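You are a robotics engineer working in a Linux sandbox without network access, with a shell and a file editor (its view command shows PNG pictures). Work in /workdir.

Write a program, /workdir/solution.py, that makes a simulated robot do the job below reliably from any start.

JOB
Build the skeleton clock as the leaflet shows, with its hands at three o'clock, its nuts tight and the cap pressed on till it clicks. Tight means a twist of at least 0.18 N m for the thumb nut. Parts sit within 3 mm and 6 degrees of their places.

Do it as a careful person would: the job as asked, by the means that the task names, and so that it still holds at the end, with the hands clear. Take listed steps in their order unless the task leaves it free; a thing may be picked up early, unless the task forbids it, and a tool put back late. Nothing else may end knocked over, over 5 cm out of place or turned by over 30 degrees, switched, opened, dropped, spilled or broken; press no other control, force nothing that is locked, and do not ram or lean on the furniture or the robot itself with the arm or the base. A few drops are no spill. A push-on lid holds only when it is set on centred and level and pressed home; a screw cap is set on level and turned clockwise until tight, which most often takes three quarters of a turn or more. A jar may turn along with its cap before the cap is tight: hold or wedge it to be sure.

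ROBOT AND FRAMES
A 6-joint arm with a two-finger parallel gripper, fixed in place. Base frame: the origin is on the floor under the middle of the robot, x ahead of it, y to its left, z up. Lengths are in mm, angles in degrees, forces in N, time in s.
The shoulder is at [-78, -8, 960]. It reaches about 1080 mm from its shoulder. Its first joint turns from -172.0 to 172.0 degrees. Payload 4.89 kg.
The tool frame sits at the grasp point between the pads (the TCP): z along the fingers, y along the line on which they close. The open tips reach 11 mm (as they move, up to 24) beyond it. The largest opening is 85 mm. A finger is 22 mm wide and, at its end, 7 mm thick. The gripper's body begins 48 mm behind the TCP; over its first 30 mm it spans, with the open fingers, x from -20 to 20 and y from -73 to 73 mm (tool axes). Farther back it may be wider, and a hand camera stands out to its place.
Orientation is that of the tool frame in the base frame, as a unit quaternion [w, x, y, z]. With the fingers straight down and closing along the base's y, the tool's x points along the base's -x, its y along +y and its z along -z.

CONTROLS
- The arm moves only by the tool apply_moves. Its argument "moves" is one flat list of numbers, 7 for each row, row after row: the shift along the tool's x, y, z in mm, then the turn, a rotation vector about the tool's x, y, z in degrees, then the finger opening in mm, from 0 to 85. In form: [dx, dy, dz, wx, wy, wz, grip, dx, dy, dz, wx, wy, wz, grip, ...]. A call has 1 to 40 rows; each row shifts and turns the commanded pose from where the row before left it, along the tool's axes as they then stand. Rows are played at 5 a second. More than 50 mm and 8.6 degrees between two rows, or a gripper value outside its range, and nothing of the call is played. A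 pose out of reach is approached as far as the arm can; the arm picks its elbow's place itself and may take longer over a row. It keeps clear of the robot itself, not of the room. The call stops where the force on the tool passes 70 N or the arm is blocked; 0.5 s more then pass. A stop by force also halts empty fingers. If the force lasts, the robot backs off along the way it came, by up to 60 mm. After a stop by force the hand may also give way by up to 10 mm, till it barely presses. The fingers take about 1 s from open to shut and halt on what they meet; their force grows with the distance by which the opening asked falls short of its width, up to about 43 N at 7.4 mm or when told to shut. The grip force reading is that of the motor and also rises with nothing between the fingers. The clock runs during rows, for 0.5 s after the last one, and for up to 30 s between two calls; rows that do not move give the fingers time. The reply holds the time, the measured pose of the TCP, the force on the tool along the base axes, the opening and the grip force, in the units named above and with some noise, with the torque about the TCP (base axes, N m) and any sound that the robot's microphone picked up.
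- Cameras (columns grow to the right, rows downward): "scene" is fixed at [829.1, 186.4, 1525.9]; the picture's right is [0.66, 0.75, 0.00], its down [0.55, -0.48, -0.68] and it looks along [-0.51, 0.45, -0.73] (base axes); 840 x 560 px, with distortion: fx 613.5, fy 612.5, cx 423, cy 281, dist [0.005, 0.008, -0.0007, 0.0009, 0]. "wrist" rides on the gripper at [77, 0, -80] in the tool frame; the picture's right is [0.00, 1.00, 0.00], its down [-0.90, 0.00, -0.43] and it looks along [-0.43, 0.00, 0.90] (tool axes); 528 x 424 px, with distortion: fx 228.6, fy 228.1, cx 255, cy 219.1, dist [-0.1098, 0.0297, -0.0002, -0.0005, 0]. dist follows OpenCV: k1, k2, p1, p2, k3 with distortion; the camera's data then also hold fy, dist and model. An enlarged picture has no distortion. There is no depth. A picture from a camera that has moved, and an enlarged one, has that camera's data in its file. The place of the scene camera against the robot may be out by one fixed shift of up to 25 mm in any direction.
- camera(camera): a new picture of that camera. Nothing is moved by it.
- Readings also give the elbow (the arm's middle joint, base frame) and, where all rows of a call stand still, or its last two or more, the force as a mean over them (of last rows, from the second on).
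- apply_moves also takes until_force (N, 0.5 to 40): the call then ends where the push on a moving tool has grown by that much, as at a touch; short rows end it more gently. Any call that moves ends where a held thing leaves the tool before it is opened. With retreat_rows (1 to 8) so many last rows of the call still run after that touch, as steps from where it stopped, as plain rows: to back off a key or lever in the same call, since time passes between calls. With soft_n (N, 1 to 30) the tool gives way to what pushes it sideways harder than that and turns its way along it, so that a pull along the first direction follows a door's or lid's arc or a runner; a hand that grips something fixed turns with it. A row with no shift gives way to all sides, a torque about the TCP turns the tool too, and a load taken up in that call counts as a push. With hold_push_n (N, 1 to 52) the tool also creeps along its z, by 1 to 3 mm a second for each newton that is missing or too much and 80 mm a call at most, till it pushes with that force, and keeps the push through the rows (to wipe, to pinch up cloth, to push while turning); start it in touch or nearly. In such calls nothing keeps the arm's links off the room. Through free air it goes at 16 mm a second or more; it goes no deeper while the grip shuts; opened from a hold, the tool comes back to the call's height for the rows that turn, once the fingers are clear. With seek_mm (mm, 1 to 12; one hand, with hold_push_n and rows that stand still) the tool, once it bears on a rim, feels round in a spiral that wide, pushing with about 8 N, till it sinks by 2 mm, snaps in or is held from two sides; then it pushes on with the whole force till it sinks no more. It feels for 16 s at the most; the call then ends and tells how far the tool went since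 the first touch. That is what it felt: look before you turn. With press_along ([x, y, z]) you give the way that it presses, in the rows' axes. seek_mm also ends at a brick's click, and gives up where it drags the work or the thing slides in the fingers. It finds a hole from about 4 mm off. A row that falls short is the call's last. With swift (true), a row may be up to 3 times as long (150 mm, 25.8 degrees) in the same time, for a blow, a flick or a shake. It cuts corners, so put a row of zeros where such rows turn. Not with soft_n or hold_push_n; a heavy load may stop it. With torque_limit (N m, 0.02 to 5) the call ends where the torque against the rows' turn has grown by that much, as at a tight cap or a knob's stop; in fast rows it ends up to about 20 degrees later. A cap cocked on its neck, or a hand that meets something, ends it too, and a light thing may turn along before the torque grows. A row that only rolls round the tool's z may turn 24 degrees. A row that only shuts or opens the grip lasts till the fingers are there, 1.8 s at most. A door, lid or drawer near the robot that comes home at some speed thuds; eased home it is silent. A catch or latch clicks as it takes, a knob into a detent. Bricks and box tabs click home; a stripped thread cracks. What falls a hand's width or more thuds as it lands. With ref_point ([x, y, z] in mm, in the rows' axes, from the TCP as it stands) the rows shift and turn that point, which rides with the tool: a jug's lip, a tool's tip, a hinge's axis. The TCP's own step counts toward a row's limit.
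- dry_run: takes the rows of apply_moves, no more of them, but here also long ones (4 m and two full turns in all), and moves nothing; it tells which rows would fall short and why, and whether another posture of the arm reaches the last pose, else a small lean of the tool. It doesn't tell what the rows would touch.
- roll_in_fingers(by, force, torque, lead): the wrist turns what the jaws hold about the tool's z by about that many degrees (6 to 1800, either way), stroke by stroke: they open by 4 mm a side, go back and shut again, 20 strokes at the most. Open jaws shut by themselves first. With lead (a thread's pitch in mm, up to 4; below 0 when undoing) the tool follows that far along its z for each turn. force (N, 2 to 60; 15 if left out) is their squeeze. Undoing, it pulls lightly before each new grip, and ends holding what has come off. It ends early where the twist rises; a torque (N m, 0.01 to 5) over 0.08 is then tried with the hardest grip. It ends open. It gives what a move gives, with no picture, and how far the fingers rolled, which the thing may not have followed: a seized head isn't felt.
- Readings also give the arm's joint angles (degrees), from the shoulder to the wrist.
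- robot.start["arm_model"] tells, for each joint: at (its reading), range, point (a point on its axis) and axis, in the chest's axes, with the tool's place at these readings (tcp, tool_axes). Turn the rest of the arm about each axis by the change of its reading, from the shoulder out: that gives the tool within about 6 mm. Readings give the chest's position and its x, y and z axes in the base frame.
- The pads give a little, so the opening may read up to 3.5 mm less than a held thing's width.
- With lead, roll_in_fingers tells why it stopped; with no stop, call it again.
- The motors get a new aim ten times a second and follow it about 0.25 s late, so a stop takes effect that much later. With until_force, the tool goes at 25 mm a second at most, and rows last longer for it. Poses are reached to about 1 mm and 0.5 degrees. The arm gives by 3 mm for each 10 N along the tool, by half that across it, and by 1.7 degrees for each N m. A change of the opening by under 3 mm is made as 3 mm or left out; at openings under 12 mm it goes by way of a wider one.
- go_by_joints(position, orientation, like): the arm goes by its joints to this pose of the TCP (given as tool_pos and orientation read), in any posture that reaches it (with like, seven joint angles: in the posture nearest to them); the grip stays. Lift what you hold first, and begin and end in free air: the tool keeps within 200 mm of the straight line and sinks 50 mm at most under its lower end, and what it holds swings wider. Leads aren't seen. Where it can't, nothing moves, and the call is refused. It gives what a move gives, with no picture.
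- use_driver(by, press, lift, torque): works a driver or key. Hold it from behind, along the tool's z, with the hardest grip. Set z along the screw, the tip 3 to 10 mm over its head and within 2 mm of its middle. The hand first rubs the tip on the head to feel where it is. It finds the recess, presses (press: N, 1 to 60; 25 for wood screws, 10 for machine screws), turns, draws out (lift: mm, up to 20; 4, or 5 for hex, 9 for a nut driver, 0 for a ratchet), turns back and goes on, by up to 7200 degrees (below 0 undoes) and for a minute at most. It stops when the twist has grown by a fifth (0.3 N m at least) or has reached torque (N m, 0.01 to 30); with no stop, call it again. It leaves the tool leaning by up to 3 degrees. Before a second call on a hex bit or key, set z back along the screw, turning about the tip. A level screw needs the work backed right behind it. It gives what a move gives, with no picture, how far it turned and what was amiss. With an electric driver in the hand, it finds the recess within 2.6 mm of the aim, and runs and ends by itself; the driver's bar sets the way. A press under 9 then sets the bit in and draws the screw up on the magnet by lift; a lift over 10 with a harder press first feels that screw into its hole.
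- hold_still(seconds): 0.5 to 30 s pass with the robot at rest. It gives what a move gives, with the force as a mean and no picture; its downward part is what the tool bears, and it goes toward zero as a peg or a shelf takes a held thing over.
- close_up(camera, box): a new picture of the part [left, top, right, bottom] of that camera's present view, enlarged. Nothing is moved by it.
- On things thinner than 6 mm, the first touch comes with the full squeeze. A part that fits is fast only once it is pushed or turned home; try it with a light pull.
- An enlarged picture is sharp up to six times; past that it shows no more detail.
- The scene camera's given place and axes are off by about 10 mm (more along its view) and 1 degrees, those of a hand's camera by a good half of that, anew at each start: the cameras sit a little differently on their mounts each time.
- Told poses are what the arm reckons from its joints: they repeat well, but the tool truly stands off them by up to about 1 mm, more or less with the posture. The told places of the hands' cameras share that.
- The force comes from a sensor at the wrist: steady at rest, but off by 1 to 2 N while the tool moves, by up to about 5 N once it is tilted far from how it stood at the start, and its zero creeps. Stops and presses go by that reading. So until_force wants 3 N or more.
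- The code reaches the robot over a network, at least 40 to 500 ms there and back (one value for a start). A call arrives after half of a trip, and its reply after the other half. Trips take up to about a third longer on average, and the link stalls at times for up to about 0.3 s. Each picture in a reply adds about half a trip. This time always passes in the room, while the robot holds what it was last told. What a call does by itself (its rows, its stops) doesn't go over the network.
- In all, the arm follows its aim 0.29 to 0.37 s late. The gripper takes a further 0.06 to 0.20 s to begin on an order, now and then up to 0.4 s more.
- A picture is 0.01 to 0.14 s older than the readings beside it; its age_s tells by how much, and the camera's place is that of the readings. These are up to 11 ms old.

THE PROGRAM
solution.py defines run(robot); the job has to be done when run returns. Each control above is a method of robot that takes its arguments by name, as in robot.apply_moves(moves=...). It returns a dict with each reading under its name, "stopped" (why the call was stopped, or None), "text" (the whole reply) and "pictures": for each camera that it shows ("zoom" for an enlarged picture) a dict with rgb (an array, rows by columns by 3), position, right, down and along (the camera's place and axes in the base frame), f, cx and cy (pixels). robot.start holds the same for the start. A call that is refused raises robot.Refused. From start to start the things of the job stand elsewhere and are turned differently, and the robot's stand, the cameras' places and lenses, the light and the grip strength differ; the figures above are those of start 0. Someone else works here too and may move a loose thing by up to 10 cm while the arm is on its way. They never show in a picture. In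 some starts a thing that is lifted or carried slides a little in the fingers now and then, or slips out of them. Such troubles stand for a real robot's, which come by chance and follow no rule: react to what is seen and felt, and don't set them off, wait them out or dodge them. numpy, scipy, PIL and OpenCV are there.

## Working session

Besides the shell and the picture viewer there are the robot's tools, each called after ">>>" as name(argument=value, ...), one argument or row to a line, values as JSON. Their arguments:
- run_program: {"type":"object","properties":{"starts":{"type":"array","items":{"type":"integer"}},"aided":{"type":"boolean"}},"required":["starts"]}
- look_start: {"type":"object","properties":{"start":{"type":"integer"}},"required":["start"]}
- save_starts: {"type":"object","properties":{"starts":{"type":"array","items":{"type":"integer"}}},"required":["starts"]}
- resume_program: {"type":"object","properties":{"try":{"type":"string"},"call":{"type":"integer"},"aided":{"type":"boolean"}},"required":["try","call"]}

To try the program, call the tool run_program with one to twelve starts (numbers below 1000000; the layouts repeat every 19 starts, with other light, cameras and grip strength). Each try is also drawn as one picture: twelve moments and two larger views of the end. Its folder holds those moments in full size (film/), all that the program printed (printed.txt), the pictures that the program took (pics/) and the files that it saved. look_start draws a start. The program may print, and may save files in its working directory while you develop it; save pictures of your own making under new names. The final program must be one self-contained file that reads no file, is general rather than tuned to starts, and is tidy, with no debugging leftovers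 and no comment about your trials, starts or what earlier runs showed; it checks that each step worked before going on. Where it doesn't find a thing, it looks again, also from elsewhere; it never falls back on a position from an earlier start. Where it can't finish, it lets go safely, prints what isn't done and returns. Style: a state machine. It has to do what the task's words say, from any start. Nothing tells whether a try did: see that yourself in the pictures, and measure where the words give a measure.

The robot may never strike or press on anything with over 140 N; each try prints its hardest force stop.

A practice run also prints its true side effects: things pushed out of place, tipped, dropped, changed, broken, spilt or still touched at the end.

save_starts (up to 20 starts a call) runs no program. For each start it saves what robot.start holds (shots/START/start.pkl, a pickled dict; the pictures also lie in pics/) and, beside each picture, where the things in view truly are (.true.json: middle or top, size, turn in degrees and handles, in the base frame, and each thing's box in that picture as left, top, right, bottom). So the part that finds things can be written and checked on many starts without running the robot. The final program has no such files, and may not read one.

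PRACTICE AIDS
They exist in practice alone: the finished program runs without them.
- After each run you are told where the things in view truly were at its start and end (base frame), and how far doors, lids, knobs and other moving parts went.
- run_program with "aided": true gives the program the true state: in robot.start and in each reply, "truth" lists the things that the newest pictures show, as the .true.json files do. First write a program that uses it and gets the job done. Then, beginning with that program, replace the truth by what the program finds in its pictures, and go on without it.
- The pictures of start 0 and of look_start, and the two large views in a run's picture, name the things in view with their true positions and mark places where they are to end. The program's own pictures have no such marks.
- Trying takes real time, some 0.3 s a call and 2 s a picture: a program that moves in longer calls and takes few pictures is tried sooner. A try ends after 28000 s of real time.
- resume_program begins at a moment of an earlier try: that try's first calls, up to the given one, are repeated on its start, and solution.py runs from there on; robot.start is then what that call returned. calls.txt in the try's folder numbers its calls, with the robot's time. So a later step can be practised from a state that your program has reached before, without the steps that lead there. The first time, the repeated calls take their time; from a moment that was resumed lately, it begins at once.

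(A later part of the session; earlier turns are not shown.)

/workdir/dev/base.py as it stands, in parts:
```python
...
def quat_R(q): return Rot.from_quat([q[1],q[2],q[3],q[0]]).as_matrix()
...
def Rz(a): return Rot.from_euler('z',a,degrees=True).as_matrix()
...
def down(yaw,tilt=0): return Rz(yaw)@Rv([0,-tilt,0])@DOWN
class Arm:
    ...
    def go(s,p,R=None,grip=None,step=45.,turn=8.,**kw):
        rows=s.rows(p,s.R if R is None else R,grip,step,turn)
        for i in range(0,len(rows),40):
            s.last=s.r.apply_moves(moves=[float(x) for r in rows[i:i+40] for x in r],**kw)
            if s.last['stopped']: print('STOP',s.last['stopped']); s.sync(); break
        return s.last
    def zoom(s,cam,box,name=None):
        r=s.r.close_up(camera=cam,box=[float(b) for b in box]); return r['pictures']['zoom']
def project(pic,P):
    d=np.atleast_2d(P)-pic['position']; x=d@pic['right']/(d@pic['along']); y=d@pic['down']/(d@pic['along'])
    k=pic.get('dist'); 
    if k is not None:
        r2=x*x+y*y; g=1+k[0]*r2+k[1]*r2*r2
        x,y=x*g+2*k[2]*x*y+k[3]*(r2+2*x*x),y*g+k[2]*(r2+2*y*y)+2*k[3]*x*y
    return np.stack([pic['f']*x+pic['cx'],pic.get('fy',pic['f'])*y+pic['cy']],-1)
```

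View /workdir/runs/002_start0/film.png

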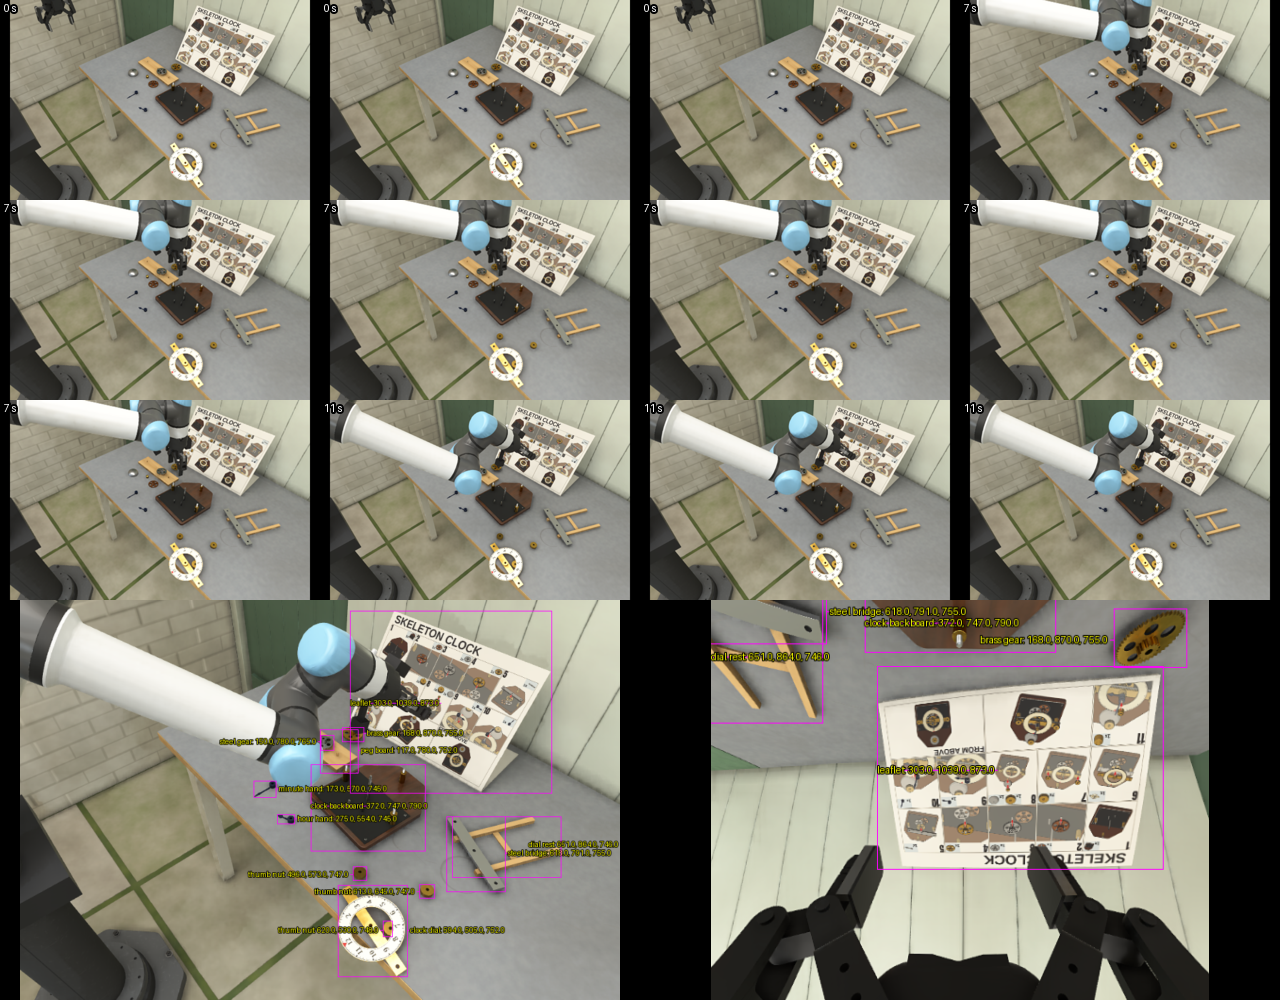

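```bash
cd /workdir; python3 -c "
import cv2,numpy as np
ims=[cv2.imread(f'runs/002_start0/pics/00{i}_zoom.png') for i in range(2,8)]
cv2.imwrite('/tmp/a.png',np.vstack([np.hstack(ims[i*2:i*2+2]) for i in range(3)]))
ims=[cv2.imread(f'runs/002_start0/pics/{i}.png')[:424] for i in ['010_wrist','011_zoom','012_zoom']]
cv2.imwrite('/tmp/b.png',np.hstack(ims))
"
```

```text
(no output)
```

View /tmp/a.png

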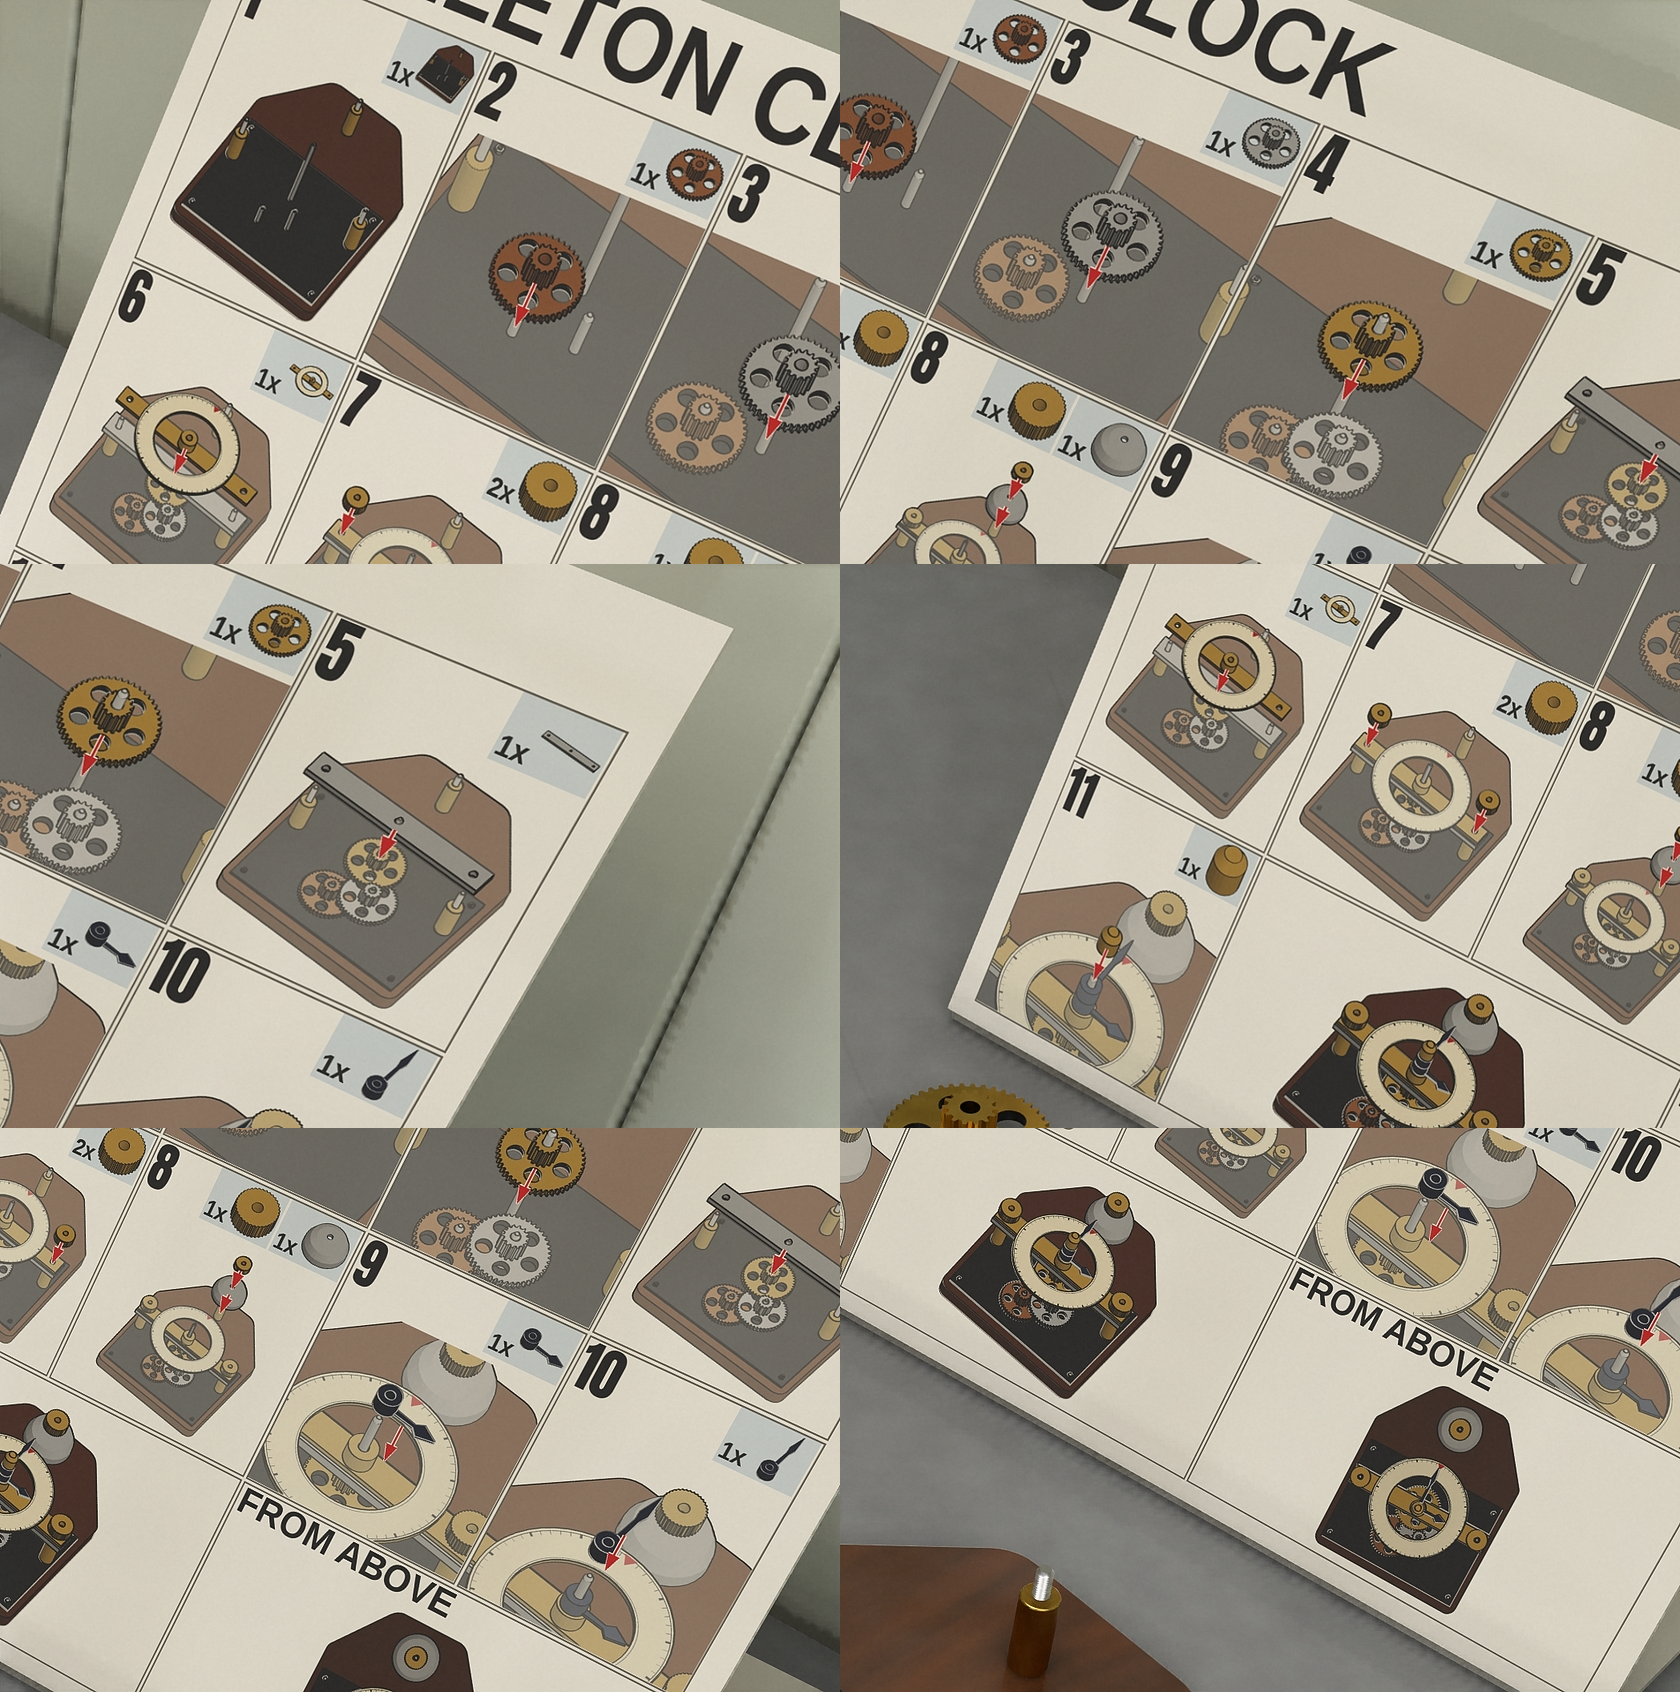

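View /tmp/b.png

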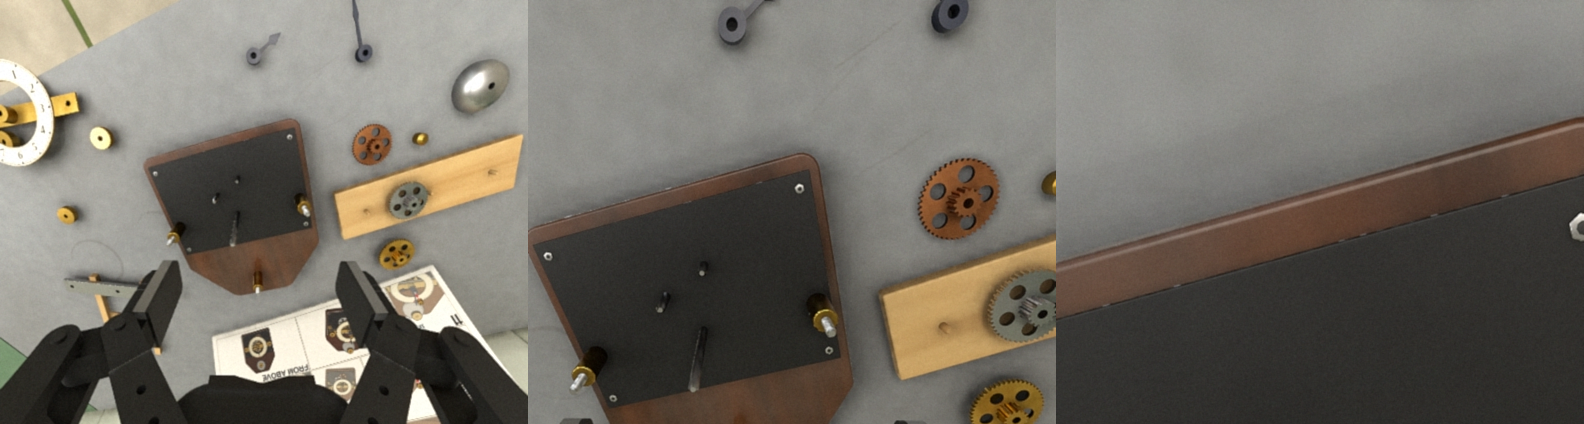

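```bash
cd /workdir && cat >> dev/base.py <<'EOF'
CAM=np.array([77.,0,-80]); CAMR=np.array([[0,1,0],[-0.9036,0,-0.4284],[-0.4284,0,0.9036]]).T
def wristpic(a):
    p=np.array(a.last['tool_pos']);R=quat_R(a.last['orientation']); w=a.r.start['pictures']['wrist'] if 'wrist' in a.r.start['pictures'] else None
    C=R@CAMR
    return dict(position=p+R@CAM,right=C[:,0],down=C[:,1],along=C[:,2],f=w['f'],fy=w['fy'],cx=w['cx'],cy=w['cy'],dist=w['dist'])
LOG=[]
def shot(a,P,half,tag):
    w=wristpic(a); uv=project(w,np.asarray(P,float))[0]; d=(np.asarray(P)-w['position'])@w['along']; h=max(half*w['f']/d,33)
    box=[max(0,uv[0]-h*1.245),max(0,uv[1]-h),min(528,uv[0]+h*1.245),min(424,uv[1]+h)]
    z=a.zoom('wrist',box); LOG.append(dict(tag=tag,pic=z,p=a.last['tool_pos'],q=a.last['orientation'],j=a.last['joint angles'],w=a.last['grip_width'])); return z
def full(a,tag):
    z=a.r.camera(camera='wrist')['pictures']['wrist']; LOG.append(dict(tag=tag,pic=z,p=a.last['tool_pos'],q=a.last['orientation'],j=a.last['joint angles'],w=a.last['grip_width'])); return z
def view(a,P,yaw,h,back=0,tilt=0):
    R=down(yaw,tilt); c=np.asarray(P,float)+[0,0,h]-back*Rz(yaw)[:,0]
    a.go(c-R@CAM,R); a.last=a.r.hold_still(seconds=0.5)
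def dump(name='log.pkl'): pickle.dump(LOG,open(name,'wb'))
EOF
cat > dev/e2.py <<'EOF'
def run(robot):
    a=Arm(robot)
    T={t['name']:t for t in robot.start['truth']}
    B=np.array([372,747,760.]); Rb=Rz(-5)
    a.go([250,600,1000],down(70))
    for yaw,back,h in ((85,0,260),(85,120,200),(175,120,200),(-5,120,200),(-60,110,210),(130,60,240)):
        a.go([a.p[0],a.p[1],950])
        view(a,B+Rb@[0,-20,0],yaw,h,back)
        full(a,'boardfull'); shot(a,B+Rb@[0,-25,10],110,'board')
        shot(a,B+Rb@[0,-20,25],55,'pins')
        for loc in ([-82,5,40],[82,5,40],[0,90,40]): shot(a,B+Rb@loc,35,'pillar')
    for n,half in (('copper gear',33),('steel gear',35),('brass gear',36),('brass cap',16),('clock bell',36),('minute hand',42),('hour hand',32),('thumb nut',20),('clock dial',100)):
        P=np.array(T[n]['centre'])
        a.go([a.p[0],a.p[1],900])
        for yaw,back,h in ((90,0,150 if half<50 else 200),(90,110,125 if half<50 else 160)):
            view(a,P,yaw,h,back); shot(a,P,half,n)
    dump()
EOF
cat dev/base.py dev/e2.py > solution.py
```

```text
(no output)
```

>>> run_program(
  starts=[0],
  aided=true,
)

```text
start 0: the program crashed; ended at 76 s after 73 calls; force stops 0; side effects: none; picture: runs/003_start0/film.png
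truly, at the start (base frame, mm): clock backboard middle [372.0, 747.0, 790.0], turned -5.0 degrees; copper gear middle [179.0, 698.0, 748.0], turned 32.0 degrees; steel gear middle [150.0, 780.0, 765.0], turned -133.0 degrees; brass gear middle [168.0, 870.0, 755.0], turned -65.0 degrees; steel bridge middle [618.0, 791.0, 755.0], turned -24.0 degrees; clock dial middle [594.0, 505.0, 752.0], turned 168.0 degrees; hour hand middle [275.0, 554.0, 745.0], turned 110.0 degrees; minute hand middle [173.0, 570.0, 745.0], turned 179.0 degrees; clock bell middle [45.0, 670.0, 750.0], turned -22.0 degrees; thumb nut middle [496.0, 573.0, 747.0], turned -10.0 degrees; thumb nut middle [620.0, 530.0, 748.0], turned -24.0 degrees; thumb nut middle [613.0, 645.0, 747.0], turned -91.0 degrees; brass cap middle [118.0, 708.0, 747.0], turned 170.0 degrees
truly, at the end (base frame, mm): clock backboard middle [372.0, 747.0, 790.0], turned -5.0 degrees; copper gear middle [179.0, 698.0, 748.0], turned 32.0 degrees; steel gear middle [150.0, 780.0, 765.0], turned -133.0 degrees; brass gear middle [168.0, 870.0, 755.0], turned -65.0 degrees; steel bridge middle [618.0, 791.0, 755.0], turned -24.0 degrees; clock dial middle [594.0, 505.0, 752.0], turned 168.0 degrees; hour hand middle [275.0, 554.0, 745.0], turned 110.0 degrees; minute hand middle [173.0, 570.0, 745.0], turned 179.0 degrees; clock bell middle [45.0, 670.0, 750.0], turned -22.0 degrees; thumb nut middle [496.0, 573.0, 747.0], turned -10.0 degrees; thumb nut middle [620.0, 530.0, 748.0], turned -24.0 degrees; thumb nut middle [613.0, 645.0, 747.0], turned -91.0 degrees; brass cap middle [118.0, 708.0, 747.0], turned 170.0 degrees; peg board middle [117.0, 780.0, 752.0], turned 0.0 degrees; leaflet middle [303.0, 1039.0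, 873.0], turned 5.0 degrees
Traceback (most recent call last):
  File "solution.py", line 71, in run
    view(a,P,yaw,h,back); shot(a,P,half,n)
                          ~~~~^^^^^^^^^^^^
  File "solution.py", line 49, in shot
    z=a.zoom('wrist',box); LOG.append(dict(tag=tag,pic=z,p=a.last['tool_pos'],q=a.last['orientation'],j=a.last['joint angles'],w=a.last['grip_width'])); return z
  File "solution.py", line 32, in zoom
    r=s.r.close_up(camera=cam,box=[float(b) for b in box]); return r['pictures']['zoom']
Refused: -1733.7742555570069 is not a number from 0 to 528
```

>>> save_starts(
  starts=[19,20,21,37,38],
)

```text
shots/19: start.pkl, pics/000_scene.true.json, pics/000_wrist.true.json
shots/20: start.pkl, pics/000_scene.true.json, pics/000_wrist.true.json
shots/21: start.pkl, pics/000_scene.true.json, pics/000_wrist.true.json
shots/37: start.pkl, pics/000_scene.true.json, pics/000_wrist.true.json
shots/38: start.pkl, pics/000_scene.true.json, pics/000_wrist.true.json
```

```bash
cd /workdir; tail -22 runs/003_start0/calls.txt; cat runs/003_start0/printed.txt | head; ls runs/003_start0/pics | grep png | tr '\n' ' '; python3 -c "
import json,pickle,math
for s in (0,19,38,1,20,2,21,18,37):
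    t=json.load(open(f'shots/{s}/pics/000_scene.true.json'))
    d=pickle.load(open(f'shots/{s}/start.pkl','rb'))
    w=d['pictures']['wrist']
    print('---',s,d['tool_pos'],d['pictures']['scene']['position'],d['pictures']['scene']['f'],w['f'],w['cx'],w['cy'],w['dist'],w['position'],w['along'])
    print('   ',' | '.join('%s %d,%d,%d y%d t%d'%(x['name'].replace('clock ','')[:6],*x['centre'],x['yaw'],x['tilt']) for x in t['things']))
"
```

```text
51 52.8 s close_up
52 53.3 s close_up
53 53.9 s close_up
54 54.3 s close_up
55 54.8 s close_up
56 56.1 s apply_moves
57 57.2 s apply_moves
58 58.5 s hold_still
59 58.9 s close_up
60 60.6 s apply_moves
61 61.9 s hold_still
62 62.2 s close_up
63 63.6 s apply_moves
64 65.8 s apply_moves
65 67.1 s hold_still
66 67.4 s close_up
67 69.1 s apply_moves
68 70.4 s hold_still
69 70.7 s close_up
70 72.4 s apply_moves
71 74.4 s apply_moves
72 75.7 s hold_still
Traceback (most recent call last):
  File "solution.py", line 71, in run
    view(a,P,yaw,h,back); shot(a,P,half,n)
                          ~~~~^^^^^^^^^^^^
  File "solution.py", line 49, in shot
    z=a.zoom('wrist',box); LOG.append(dict(tag=tag,pic=z,p=a.last['tool_pos'],q=a.last['orientation'],j=a.last['joint angles'],w=a.last['grip_width'])); return z
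000_scene.png 000_wrist.png 006_wrist.png 007_zoom.png 008_zoom.png 009_zoom.png 011_zoom.png 012_zoom.png 017_wrist.png 018_zoom.png 019_zoom.png 020_zoom.png 021_zoom.png 022_zoom.png 027_wrist.png 028_zoom.png 029_zoom.png 030_zoom.png 031_zoom.png 032_zoom.png 038_wrist.png 039_zoom.png 040_zoom.png 041_zoom.png 042_zoom.png 043_zoom.png 048_wrist.png 049_zoom.png 050_zoom.png 051_zoom.png 053_zoom.png 054_zoom.png 059_wrist.png 060_zoom.png 061_zoom.png 062_zoom.png 063_zoom.png 064_zoom.png 069_zoom.png 073_zoom.png 078_zoom.png 081_zoom.png --- 0 [-99.8, 434.6, 1042.1] [ 829.1  186.4 1525.9] 613.5 228.6 255.0 219.1 [-0.1098  0.0297 -0.0002 -0.0005  0.    ] [-175.4  435.7 1121.4] [ 0.4284 -0.001  -0.9036]
    backbo 372,747,790 y-5 t0 | copper 179,698,748 y32 t0 | steel  150,780,765 y-133 t0 | brass  168,870,755 y-65 t0 | steel  618,791,755 y-24 t0 | dial 594,505,752 y168 t15 | hour h 275,554,745 y110 t0 | minute 173,570,745 y179 t0 | bell 45,670,750 y-22 t0 | thumb  496,573,747 y-10 t0 | thumb  620,530,748 y-24 t10 | thumb  613,645,747 y-91 t0 | brass  118,708,747 y170 t0
--- 19 [-175.4, 476.6, 1027.7] [1015.   315.6 1403.9] 640.5 228.6 255.0 219.1 [-0.1098  0.0297 -0.0002 -0.0005  0.    ] [-253.8  477.8 1106.6] [ 0.4309 -0.001  -0.9024]
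    backbo 372,747,790 y-5 t0 | copper 179,698,748 y32 t0 | steel  150,780,765 y-133 t0 | brass  168,870,755 y-65 t0 | steel  618,791,755 y-24 t0 | dial 594,505,752 y168 t15 | hour h 275,554,745 y110 t0 | minute 173,570,745 y179 t0 | bell 45,670,750 y-22 t0 | thumb  496,573,747 y-10 t0 | thumb  620,530,748 y-24 t10 | thumb  613,645,747 y-91 t0 | brass  118,708,747 y170 t0
--- 38 [-171.8, 462.0, 1096.5] [ 859.   389.8 1621. ] 534.6 228.6 255.0 219.1 [-0.1098  0.0297 -0.0002 -0.0005  0.    ] [-250.2  462.  1175.7] [ 0.4307 -0.0015 -0.9025]
    backbo 372,747,790 y-5 t0 | copper 179,698,748 y32 t0 | steel  150,780,765 y-133 t0 | brass  168,870,755 y-65 t0 | steel  618,791,755 y-24 t0 | dial 594,505,752 y168 t15 | hour h 275,554,745 y110 t0 | minute 173,570,745 y179 t0 | bell 45,670,750 y-22 t0 | thumb  496,573,747 y-10 t0 | thumb  620,530,748 y-24 t10 | thumb  613,645,747 y-91 t0 | brass  118,708,747 y170 t0
--- 1 [211.6, 518.1, 1070.8] [ 780.1 -483.  1404. ] 754.0 228.6 255.0 219.1 [-0.1098  0.0297 -0.0002 -0.0005  0.    ] [ 134.   517.4 1150.3] [ 4.294e-01 -7.000e-04 -9.031e-01]
    backbo 740,366,790 y-37 t0 | copper 571,472,748 y47 t0 | steel  670,532,765 y-128 t0 | brass  638,640,756 y79 t36 | steel  877,153,755 y-41 t0 | dial 993,245,757 y-123 t12 | hour h 538,394,745 y-95 t0 | minute 503,327,745 y-32 t0 | bell 374,559,750 y-67 t0 | thumb  657,169,747 y65 t0 | thumb  769,164,747 y117 t0 | thumb  848,104,747 y146 t0 | brass  470,539,747 y78 t0
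--- 20 [636.6, -57.8, 1056.7] [ 103.6  481.6 1696. ] 674.1 228.6 255.0 219.1 [-0.1098  0.0297 -0.0002 -0.0005  0.    ] [ 559.7  -56.9 1136.4] [ 0.4305 -0.0023 -0.9026]
    backbo 740,366,790 y-37 t0 | copper 571,473,748 y48 t0 | steel  670,532,765 y-128 t0 | brass  638,641,756 y79 t36 | steel  877,153,755 y-41 t0 | dial 993,245,757 y-123 t12 | hour h 538,394,745 y-95 t0 | minute 503,328,745 y-32 t0 | bell 374,559,750 y-67 t0 | thumb  657,169,747 y65 t0 | thumb  768,164,747 y117 t0 | thumb  848,104,747 y146 t0 | brass  470,539,747 y78 t0
--- 2 [557.5, -60.8, 1074.9] [ 107.2  527.3 1581.1] 559.0 228.6 255.0 219.1 [-0.1098  0.0297 -0.0002 -0.0005  0.    ] [ 481.3  -59.8 1154.4] [ 0.4296  0.0025 -0.903 ]
    backbo 782,322,790 y-40 t0 | copper 499,281,750 y124 t0 | steel  332,535,751 y76 t0 | brass  438,636,755 y63 t0 | steel  852,66,755 y-34 t0 | dial 928,188,757 y41 t1 | hour h 519,281,745 y86 t0 | minute 448,482,745 y155 t0 | bell 396,370,750 y171 t0 | thumb  682,145,747 y89 t0 | thumb  764,20,747 y24 t0 | thumb  944,-41,747 y153 t0 | brass  537,424,747 y-148 t0
--- 21 [277.6, 527.7, 1028.9] [ 610.4 -249.1 1645.5] 583.2 228.6 255.0 219.1 [-0.1098  0.0297 -0.0002 -0.0005  0.    ] [ 200.2  529.  1108.2] [ 4.316e-01 -6.000e-04 -9.021e-01]
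    backbo 782,322,790 y-40 t0 | copper 499,281,750 y124 t0 | steel  332,535,751 y76 t0 | brass  438,636,755 y63 t0 | steel  852,66,755 y-34 t0 | dial 928,189,757 y41 t1 | hour h 519,281,745 y86 t0 | minute 448,482,745 y156 t0 | bell 396,371,750 y171 t0 | thumb  682,145,747 y89 t0 | thumb  764,20,747 y24 t0 | thumb  944,-40,747 y153 t0 | brass  537,424,747 y-148 t0 | peg bo 554,558,752 y-38 t0
--- 18 [526.8, 191.9, 1084.9] [  18.6  535.7 1546.1] 648.0 228.6 255.0 219.1 [-0.1098  0.0297 -0.0002 -0.0005  0.    ] [ 447.8  193.1 1163.8] [ 4.320e-01  9.000e-04 -9.019e-01]
    backbo 818,242,790 y-39 t0 | copper 764,416,762 y104 t0 | steel  571,429,751 y177 t0 | brass  588,663,755 y-171 t0 | steel  972,29,755 y-37 t0 | dial 1121,59,755 y-22 t5 | hour h 619,204,745 y74 t0 | minute 671,396,745 y-154 t0 | bell 429,464,750 y128 t0 | thumb  810,8,747 y-169 t0 | thumb  872,35,747 y-18 t0 | thumb  938,-88,747 y162 t0 | brass  508,524,747 y16 t0
--- 37 [546.3, 106.7, 1121.6] [  16.8  590.7 1507.9] 642.2 228.6 255.0 219.1 [-0.1098  0.0297 -0.0002 -0.0005  0.    ] [ 470.1  105.5 1200.9] [ 0.4321  0.0027 -0.9019]
    backbo 818,242,790 y-39 t0 | copper 764,416,762 y104 t0 | steel  571,429,751 y177 t0 | brass  588,664,755 y-171 t0 | steel  972,30,755 y-37 t0 | dial 1121,60,755 y-22 t5 | hour h 619,204,745 y74 t0 | minute 671,396,745 y-154 t0 | bell 429,464,750 y128 t0 | thumb  810,9,747 y-169 t0 | thumb  872,36,747 y-18 t0 | thumb  939,-88,747 y162 t0 | brass  508,524,747 y16 t0
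```

View /workdir/runs/003_start0/film.png

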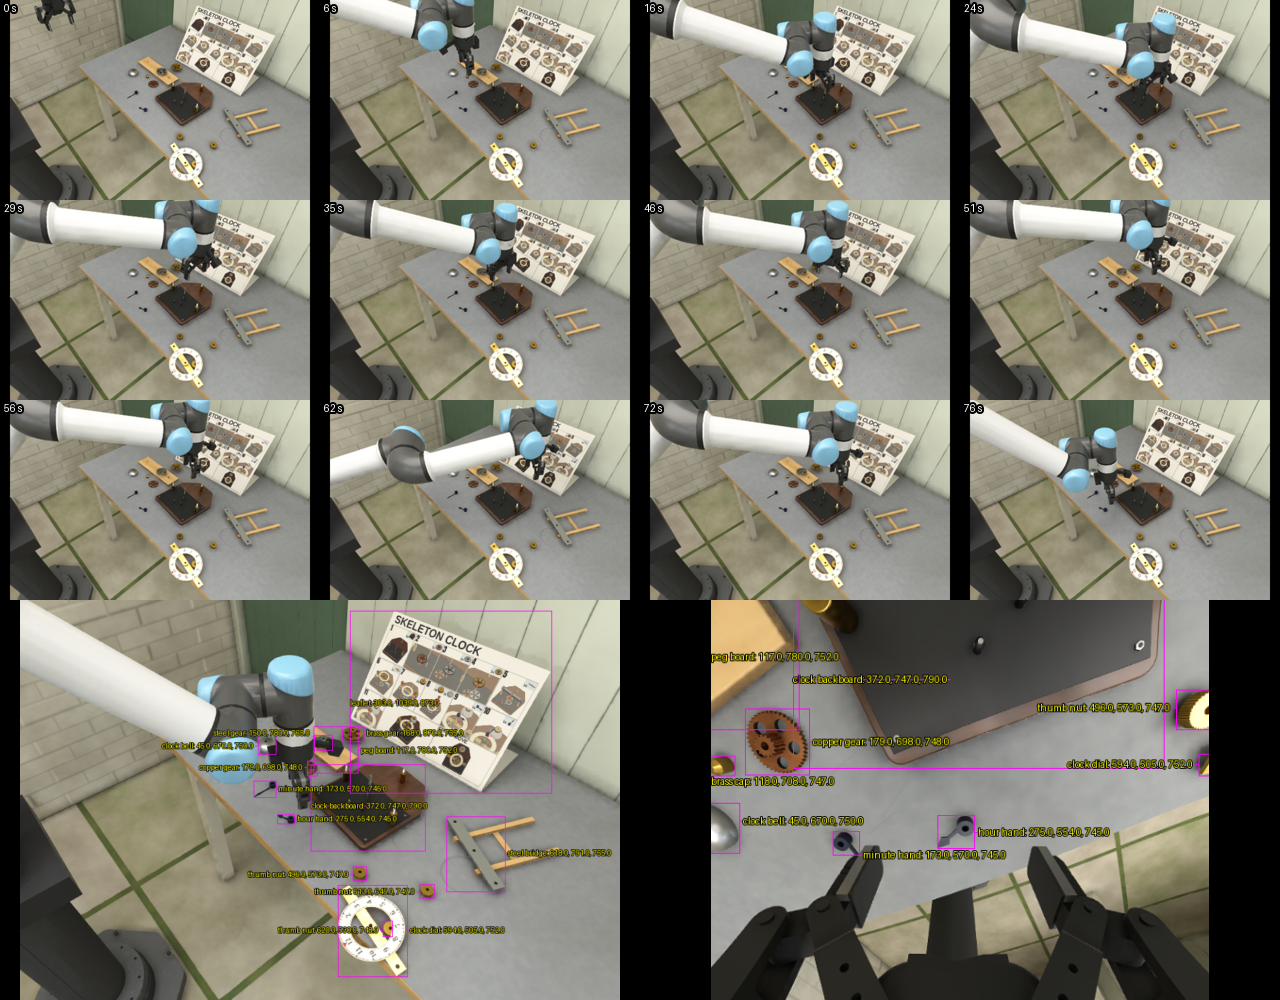

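```bash
cd /workdir; cat > dev/mont.py <<'EOF'
import sys,cv2,numpy as np
def mont(ims,cols,out='/tmp/a.png',scale=1.0):
    h=max(i.shape[0] for i in ims); w=max(i.shape[1] for i in ims)
    rows=(len(ims)+cols-1)//cols; M=np.zeros((rows*h,cols*w,3),np.uint8)
    for k,i in enumerate(ims): M[k//cols*h:k//cols*h+i.shape[0],k%cols*w:k%cols*w+i.shape[1]]=i
    if scale!=1: M=cv2.resize(M,None,fx=scale,fy=scale,interpolation=cv2.INTER_AREA)
    cv2.imwrite(out,M)
if __name__=='__main__':
    mont([cv2.imread(f) for f in sys.argv[3:]],int(sys.argv[2]),sys.argv[1])
EOF
cd runs/003_start0/pics; python3 /workdir/dev/mont.py /tmp/a.png 3 007_zoom.png 008_zoom.png 009_zoom.png 018_zoom.png 019_zoom.png 022_zoom.png 029_zoom.png 040_zoom.png 041_zoom.png
```

```text
(no output)
```

View /tmp/a.png

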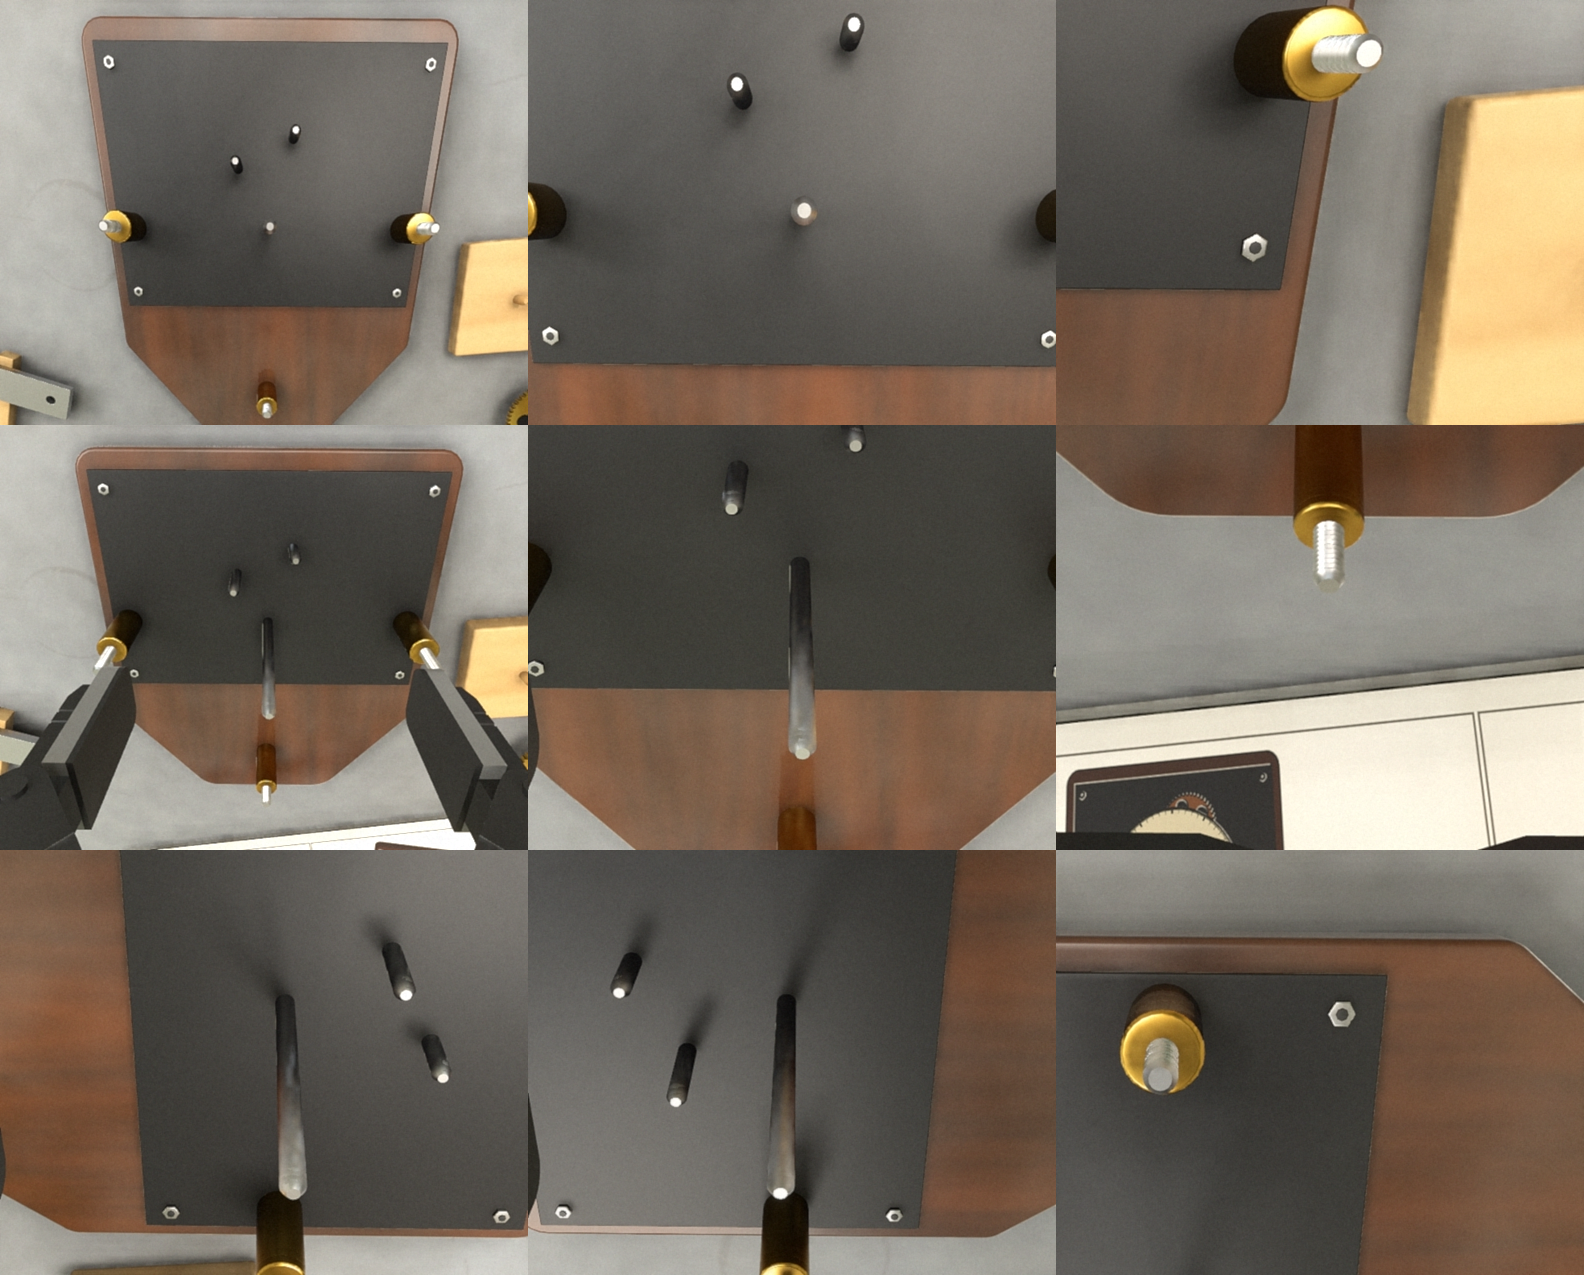

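```bash
cd /workdir && cat > dev/base.py <<'EOF'
import numpy as np, cv2, math, pickle, time
from scipy.spatial.transform import Rotation as Rot
def quat_R(q): return Rot.from_quat([q[1],q[2],q[3],q[0]]).as_matrix()
def Rz(a): return Rot.from_euler('z',a,degrees=True).as_matrix()
def Rv(v): return Rot.from_rotvec(np.asarray(v,float),degrees=True).as_matrix()
def rotvec(R): return Rot.from_matrix(R).as_rotvec(degrees=True)
def unit(v): return np.asarray(v,float)/np.linalg.norm(v)
DOWN=np.diag([-1.,1,-1])
def down(yaw,tilt=0): return Rz(yaw)@Rv([0,-tilt,0])@DOWN
BASE=np.array([60.,0,960])
def wrist_frame(p,z):
    d=p-242.1*z-BASE; q1=math.atan2(d[1],d[0])-math.asin(134.1/np.hypot(d[0],d[1]))
    e=np.array([math.cos(q1),math.sin(q1),0]); n=np.array([-e[1],e[0],0]); u=unit(np.cross(z,n))
    return d,q1,e,n,u
def ik(p,R):
    z=R[:,2]; d,q1,e,n,u=wrist_frame(p,z)
    w=d-100*u; r,h=w@e,w[2]; L=math.hypot(r,h)
    q7=math.degrees(math.atan2(R[:,0]@np.cross(z,-u),R[:,0]@-u))
    return L,q7
def spun(p,z,q7):
    u=wrist_frame(p,z)[4]; return np.stack([-u,np.cross(z,-u),z],1)@Rz(q7)
class Arm:
    def __init__(s,robot):
        s.r=robot; s.last=robot.start; s.grip=85.; s.n=0; s.sync()
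    def rows(s,p,R,grip=None,step=45.,turn=7.5):
        if grip is not None: s.grip=grip
        p=np.asarray(p,float); a,b=ik(s.p,s.R)[1],ik(p,R)[1]; w=rotvec(s.R.T@R)
        assert abs(b)<173 and ik(p,R)[0]<815,ik(p,R)
        simple=np.linalg.norm(w)<60 and abs(a-b)<120
        n=max(1,int(math.ceil(max(np.linalg.norm(p-s.p)/step,np.linalg.norm(w)/turn))))
        while True:
            out=[];pc,Rc=s.p,s.R
            for i in range(1,n+1):
                t=i/n; pn=s.p+t*(p-s.p)
                Rn=s.R@Rv(w*t) if simple else spun(pn,unit(s.R[:,2]*(1-t)+R[:,2]*t),a+t*(b-a))
                out.append(list(Rc.T@(pn-pc))+list(rotvec(Rc.T@Rn))+[s.grip]); pc,Rc=pn,Rn
            if max(np.linalg.norm(r[3:6]) for r in out)<=turn+1e-6: break
            n+=1
        s.p,s.R=p,R
        return out
    def sync(s):
        s.p=np.array(s.last['tool_pos']); s.R=quat_R(s.last['orientation'])
    def play(s,rows,**kw):
        for i in range(0,len(rows),40):
            s.last=s.r.apply_moves(moves=[float(x) for r in rows[i:i+40] for x in r],**kw)
            if s.last['stopped']: print('STOP',s.last['stopped']); s.sync(); break
        return s.last
    def go(s,p,R=None,grip=None,step=45.,turn=7.5,wait=0,**kw):
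        rows=s.rows(p,s.R if R is None else R,grip,step,turn)
        return s.play(rows+[[0]*6+[s.grip]]*wait,**kw)
    def zoom(s,cam,box,name=None):
        r=s.r.close_up(camera=cam,box=[float(b) for b in box]); return r['pictures']['zoom']
    def say(s,tag=''):
        l=s.last; print(tag,l['time_s'],'pos',l['tool_pos'],'err',np.round(np.array(l['tool_pos'])-s.p,1),'rot',np.round(rotvec(quat_R(l['orientation'])@s.R.T),1),'F',l['contact_force'],'T',l['ft_torque'],'w',l['grip_width'],l['gripper_force'],l['stopped'],{k:v for k,v in l.items() if k not in KNOWN})
KNOWN={'stopped','text','time_s','tool_pos','orientation','contact_force','ft_torque','grip_width','gripper_force','joint angles','elbow',"joints allow a turn about the tool's z of",'chest position','chest axes','truth','pictures','arm_model'}
def project(pic,P):
    d=np.atleast_2d(P)-pic['position']; x=d@pic['right']/(d@pic['along']); y=d@pic['down']/(d@pic['along'])
    k=pic.get('dist'); 
    if k is not None:
        r2=x*x+y*y; g=1+k[0]*r2+k[1]*r2*r2
        x,y=x*g+2*k[2]*x*y+k[3]*(r2+2*x*x),y*g+k[2]*(r2+2*y*y)+2*k[3]*x*y
    return np.stack([pic['f']*x+pic['cx'],pic.get('fy',pic['f'])*y+pic['cy']],-1)
CAM=np.array([77.,0,-80]); CAMR=np.array([[0,1,0],[-0.9036,0,-0.4284],[-0.4284,0,0.9036]]).T
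def wristpic(a):
    p=np.array(a.last['tool_pos']);R=quat_R(a.last['orientation'])
    C=R@CAMR
    return dict(position=p+R@CAM,right=C[:,0],down=C[:,1],along=C[:,2],f=228.6,fy=228.1,cx=255,cy=219.1,dist=[-0.1098,0.0297,-0.0002,-0.0005,0])
LOG=[]
def log(a,tag,z): LOG.append(dict(tag=tag,pic=z,p=a.last['tool_pos'],q=a.last['orientation'],j=a.last['joint angles'],w=a.last['grip_width'])); return z
def shot(a,P,half,tag):
    w=wristpic(a); uv=project(w,np.asarray(P,float))[0]; d=(np.asarray(P)-w['position'])@w['along']; h=max(half*w['f']/d,33)
    box=[max(0,uv[0]-h*1.245),max(0,uv[1]-h),min(528,uv[0]+h*1.245),min(424,uv[1]+h)]
    return log(a,tag,a.zoom('wrist',box))
def full(a,tag): return log(a,tag,a.r.camera(camera='wrist')['pictures']['wrist'])
def view(a,P,yaw,h,back=0,tilt=0):
    R=down(yaw,tilt); c=np.asarray(P,float)+[0,0,h]-back*Rz(yaw)[:,0]
    a.go(c-R@CAM,R,wait=2)
def dump(name='log.pkl'): pickle.dump(LOG,open(name,'wb'))
EOF
cat > dev/e2.py <<'EOF'
def run(robot):
    a=Arm(robot)
    T={t['name']:t for t in robot.start['truth']}
    B=np.array([372,747,760.]); Rb=Rz(-5)
    a.go([250,600,1000],down(70)); a.say(); print(ik(a.p,a.R),a.last['joint angles'])
    for yaw,back,h,tilt in ((85,0,260,0),(85,120,220,0),(175,100,220,0),(-5,100,220,0),(-70,60,240,0),(210,60,240,0),(85,30,260,-25),(60,150,220,20)):
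        a.go([a.p[0],a.p[1],930])
        view(a,B+Rb@[0,-30,0],yaw,h,back,tilt); a.say(); print(ik(a.p,a.R),a.last['joint angles'])
        full(a,'boardfull'); shot(a,B+Rb@[0,-25,10],110,'board')
        shot(a,B+Rb@[0,-20,25],55,'pins')
        for loc in ([-82,5,40],[82,5,40],[0,90,40]): shot(a,B+Rb@loc,35,'pillar')
    for n,half in (('copper gear',33),('steel gear',35),('brass gear',36),('brass cap',16),('clock bell',36),('minute hand',42),('hour hand',32),('thumb nut',20),('clock dial',100)):
        P=np.array(T[n]['centre'])
        a.go([a.p[0],a.p[1],920]); a.go([P[0],P[1],920])
        for yaw,back,h in ((150,0,150 if half<50 else 200),(150,110,125 if half<50 else 160),(0,110,125 if half<50 else 160)):
            if n=='brass gear' and yaw==150: yaw=170
            try: view(a,P,yaw,h,back); a.say(n); shot(a,P,half,n)
            except AssertionError as e: print('skip',n,e)
    P=np.array(T['steel bridge']['centre'])
    a.go([a.p[0],a.p[1],920]);
    view(a,P,66,200,170,0); shot(a,P,80,'bridge'); shot(a,P,20,'bridge')
    view(a,P,-24,200,70,0) if 0 else None
    for g in (85,60,40,20,0):
        a.go(a.p,grip=g,wait=6); a.say(); full(a,'grip')
    dump()
EOF
cat dev/base.py dev/e2.py > solution.py
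```

```text
(no output)
```

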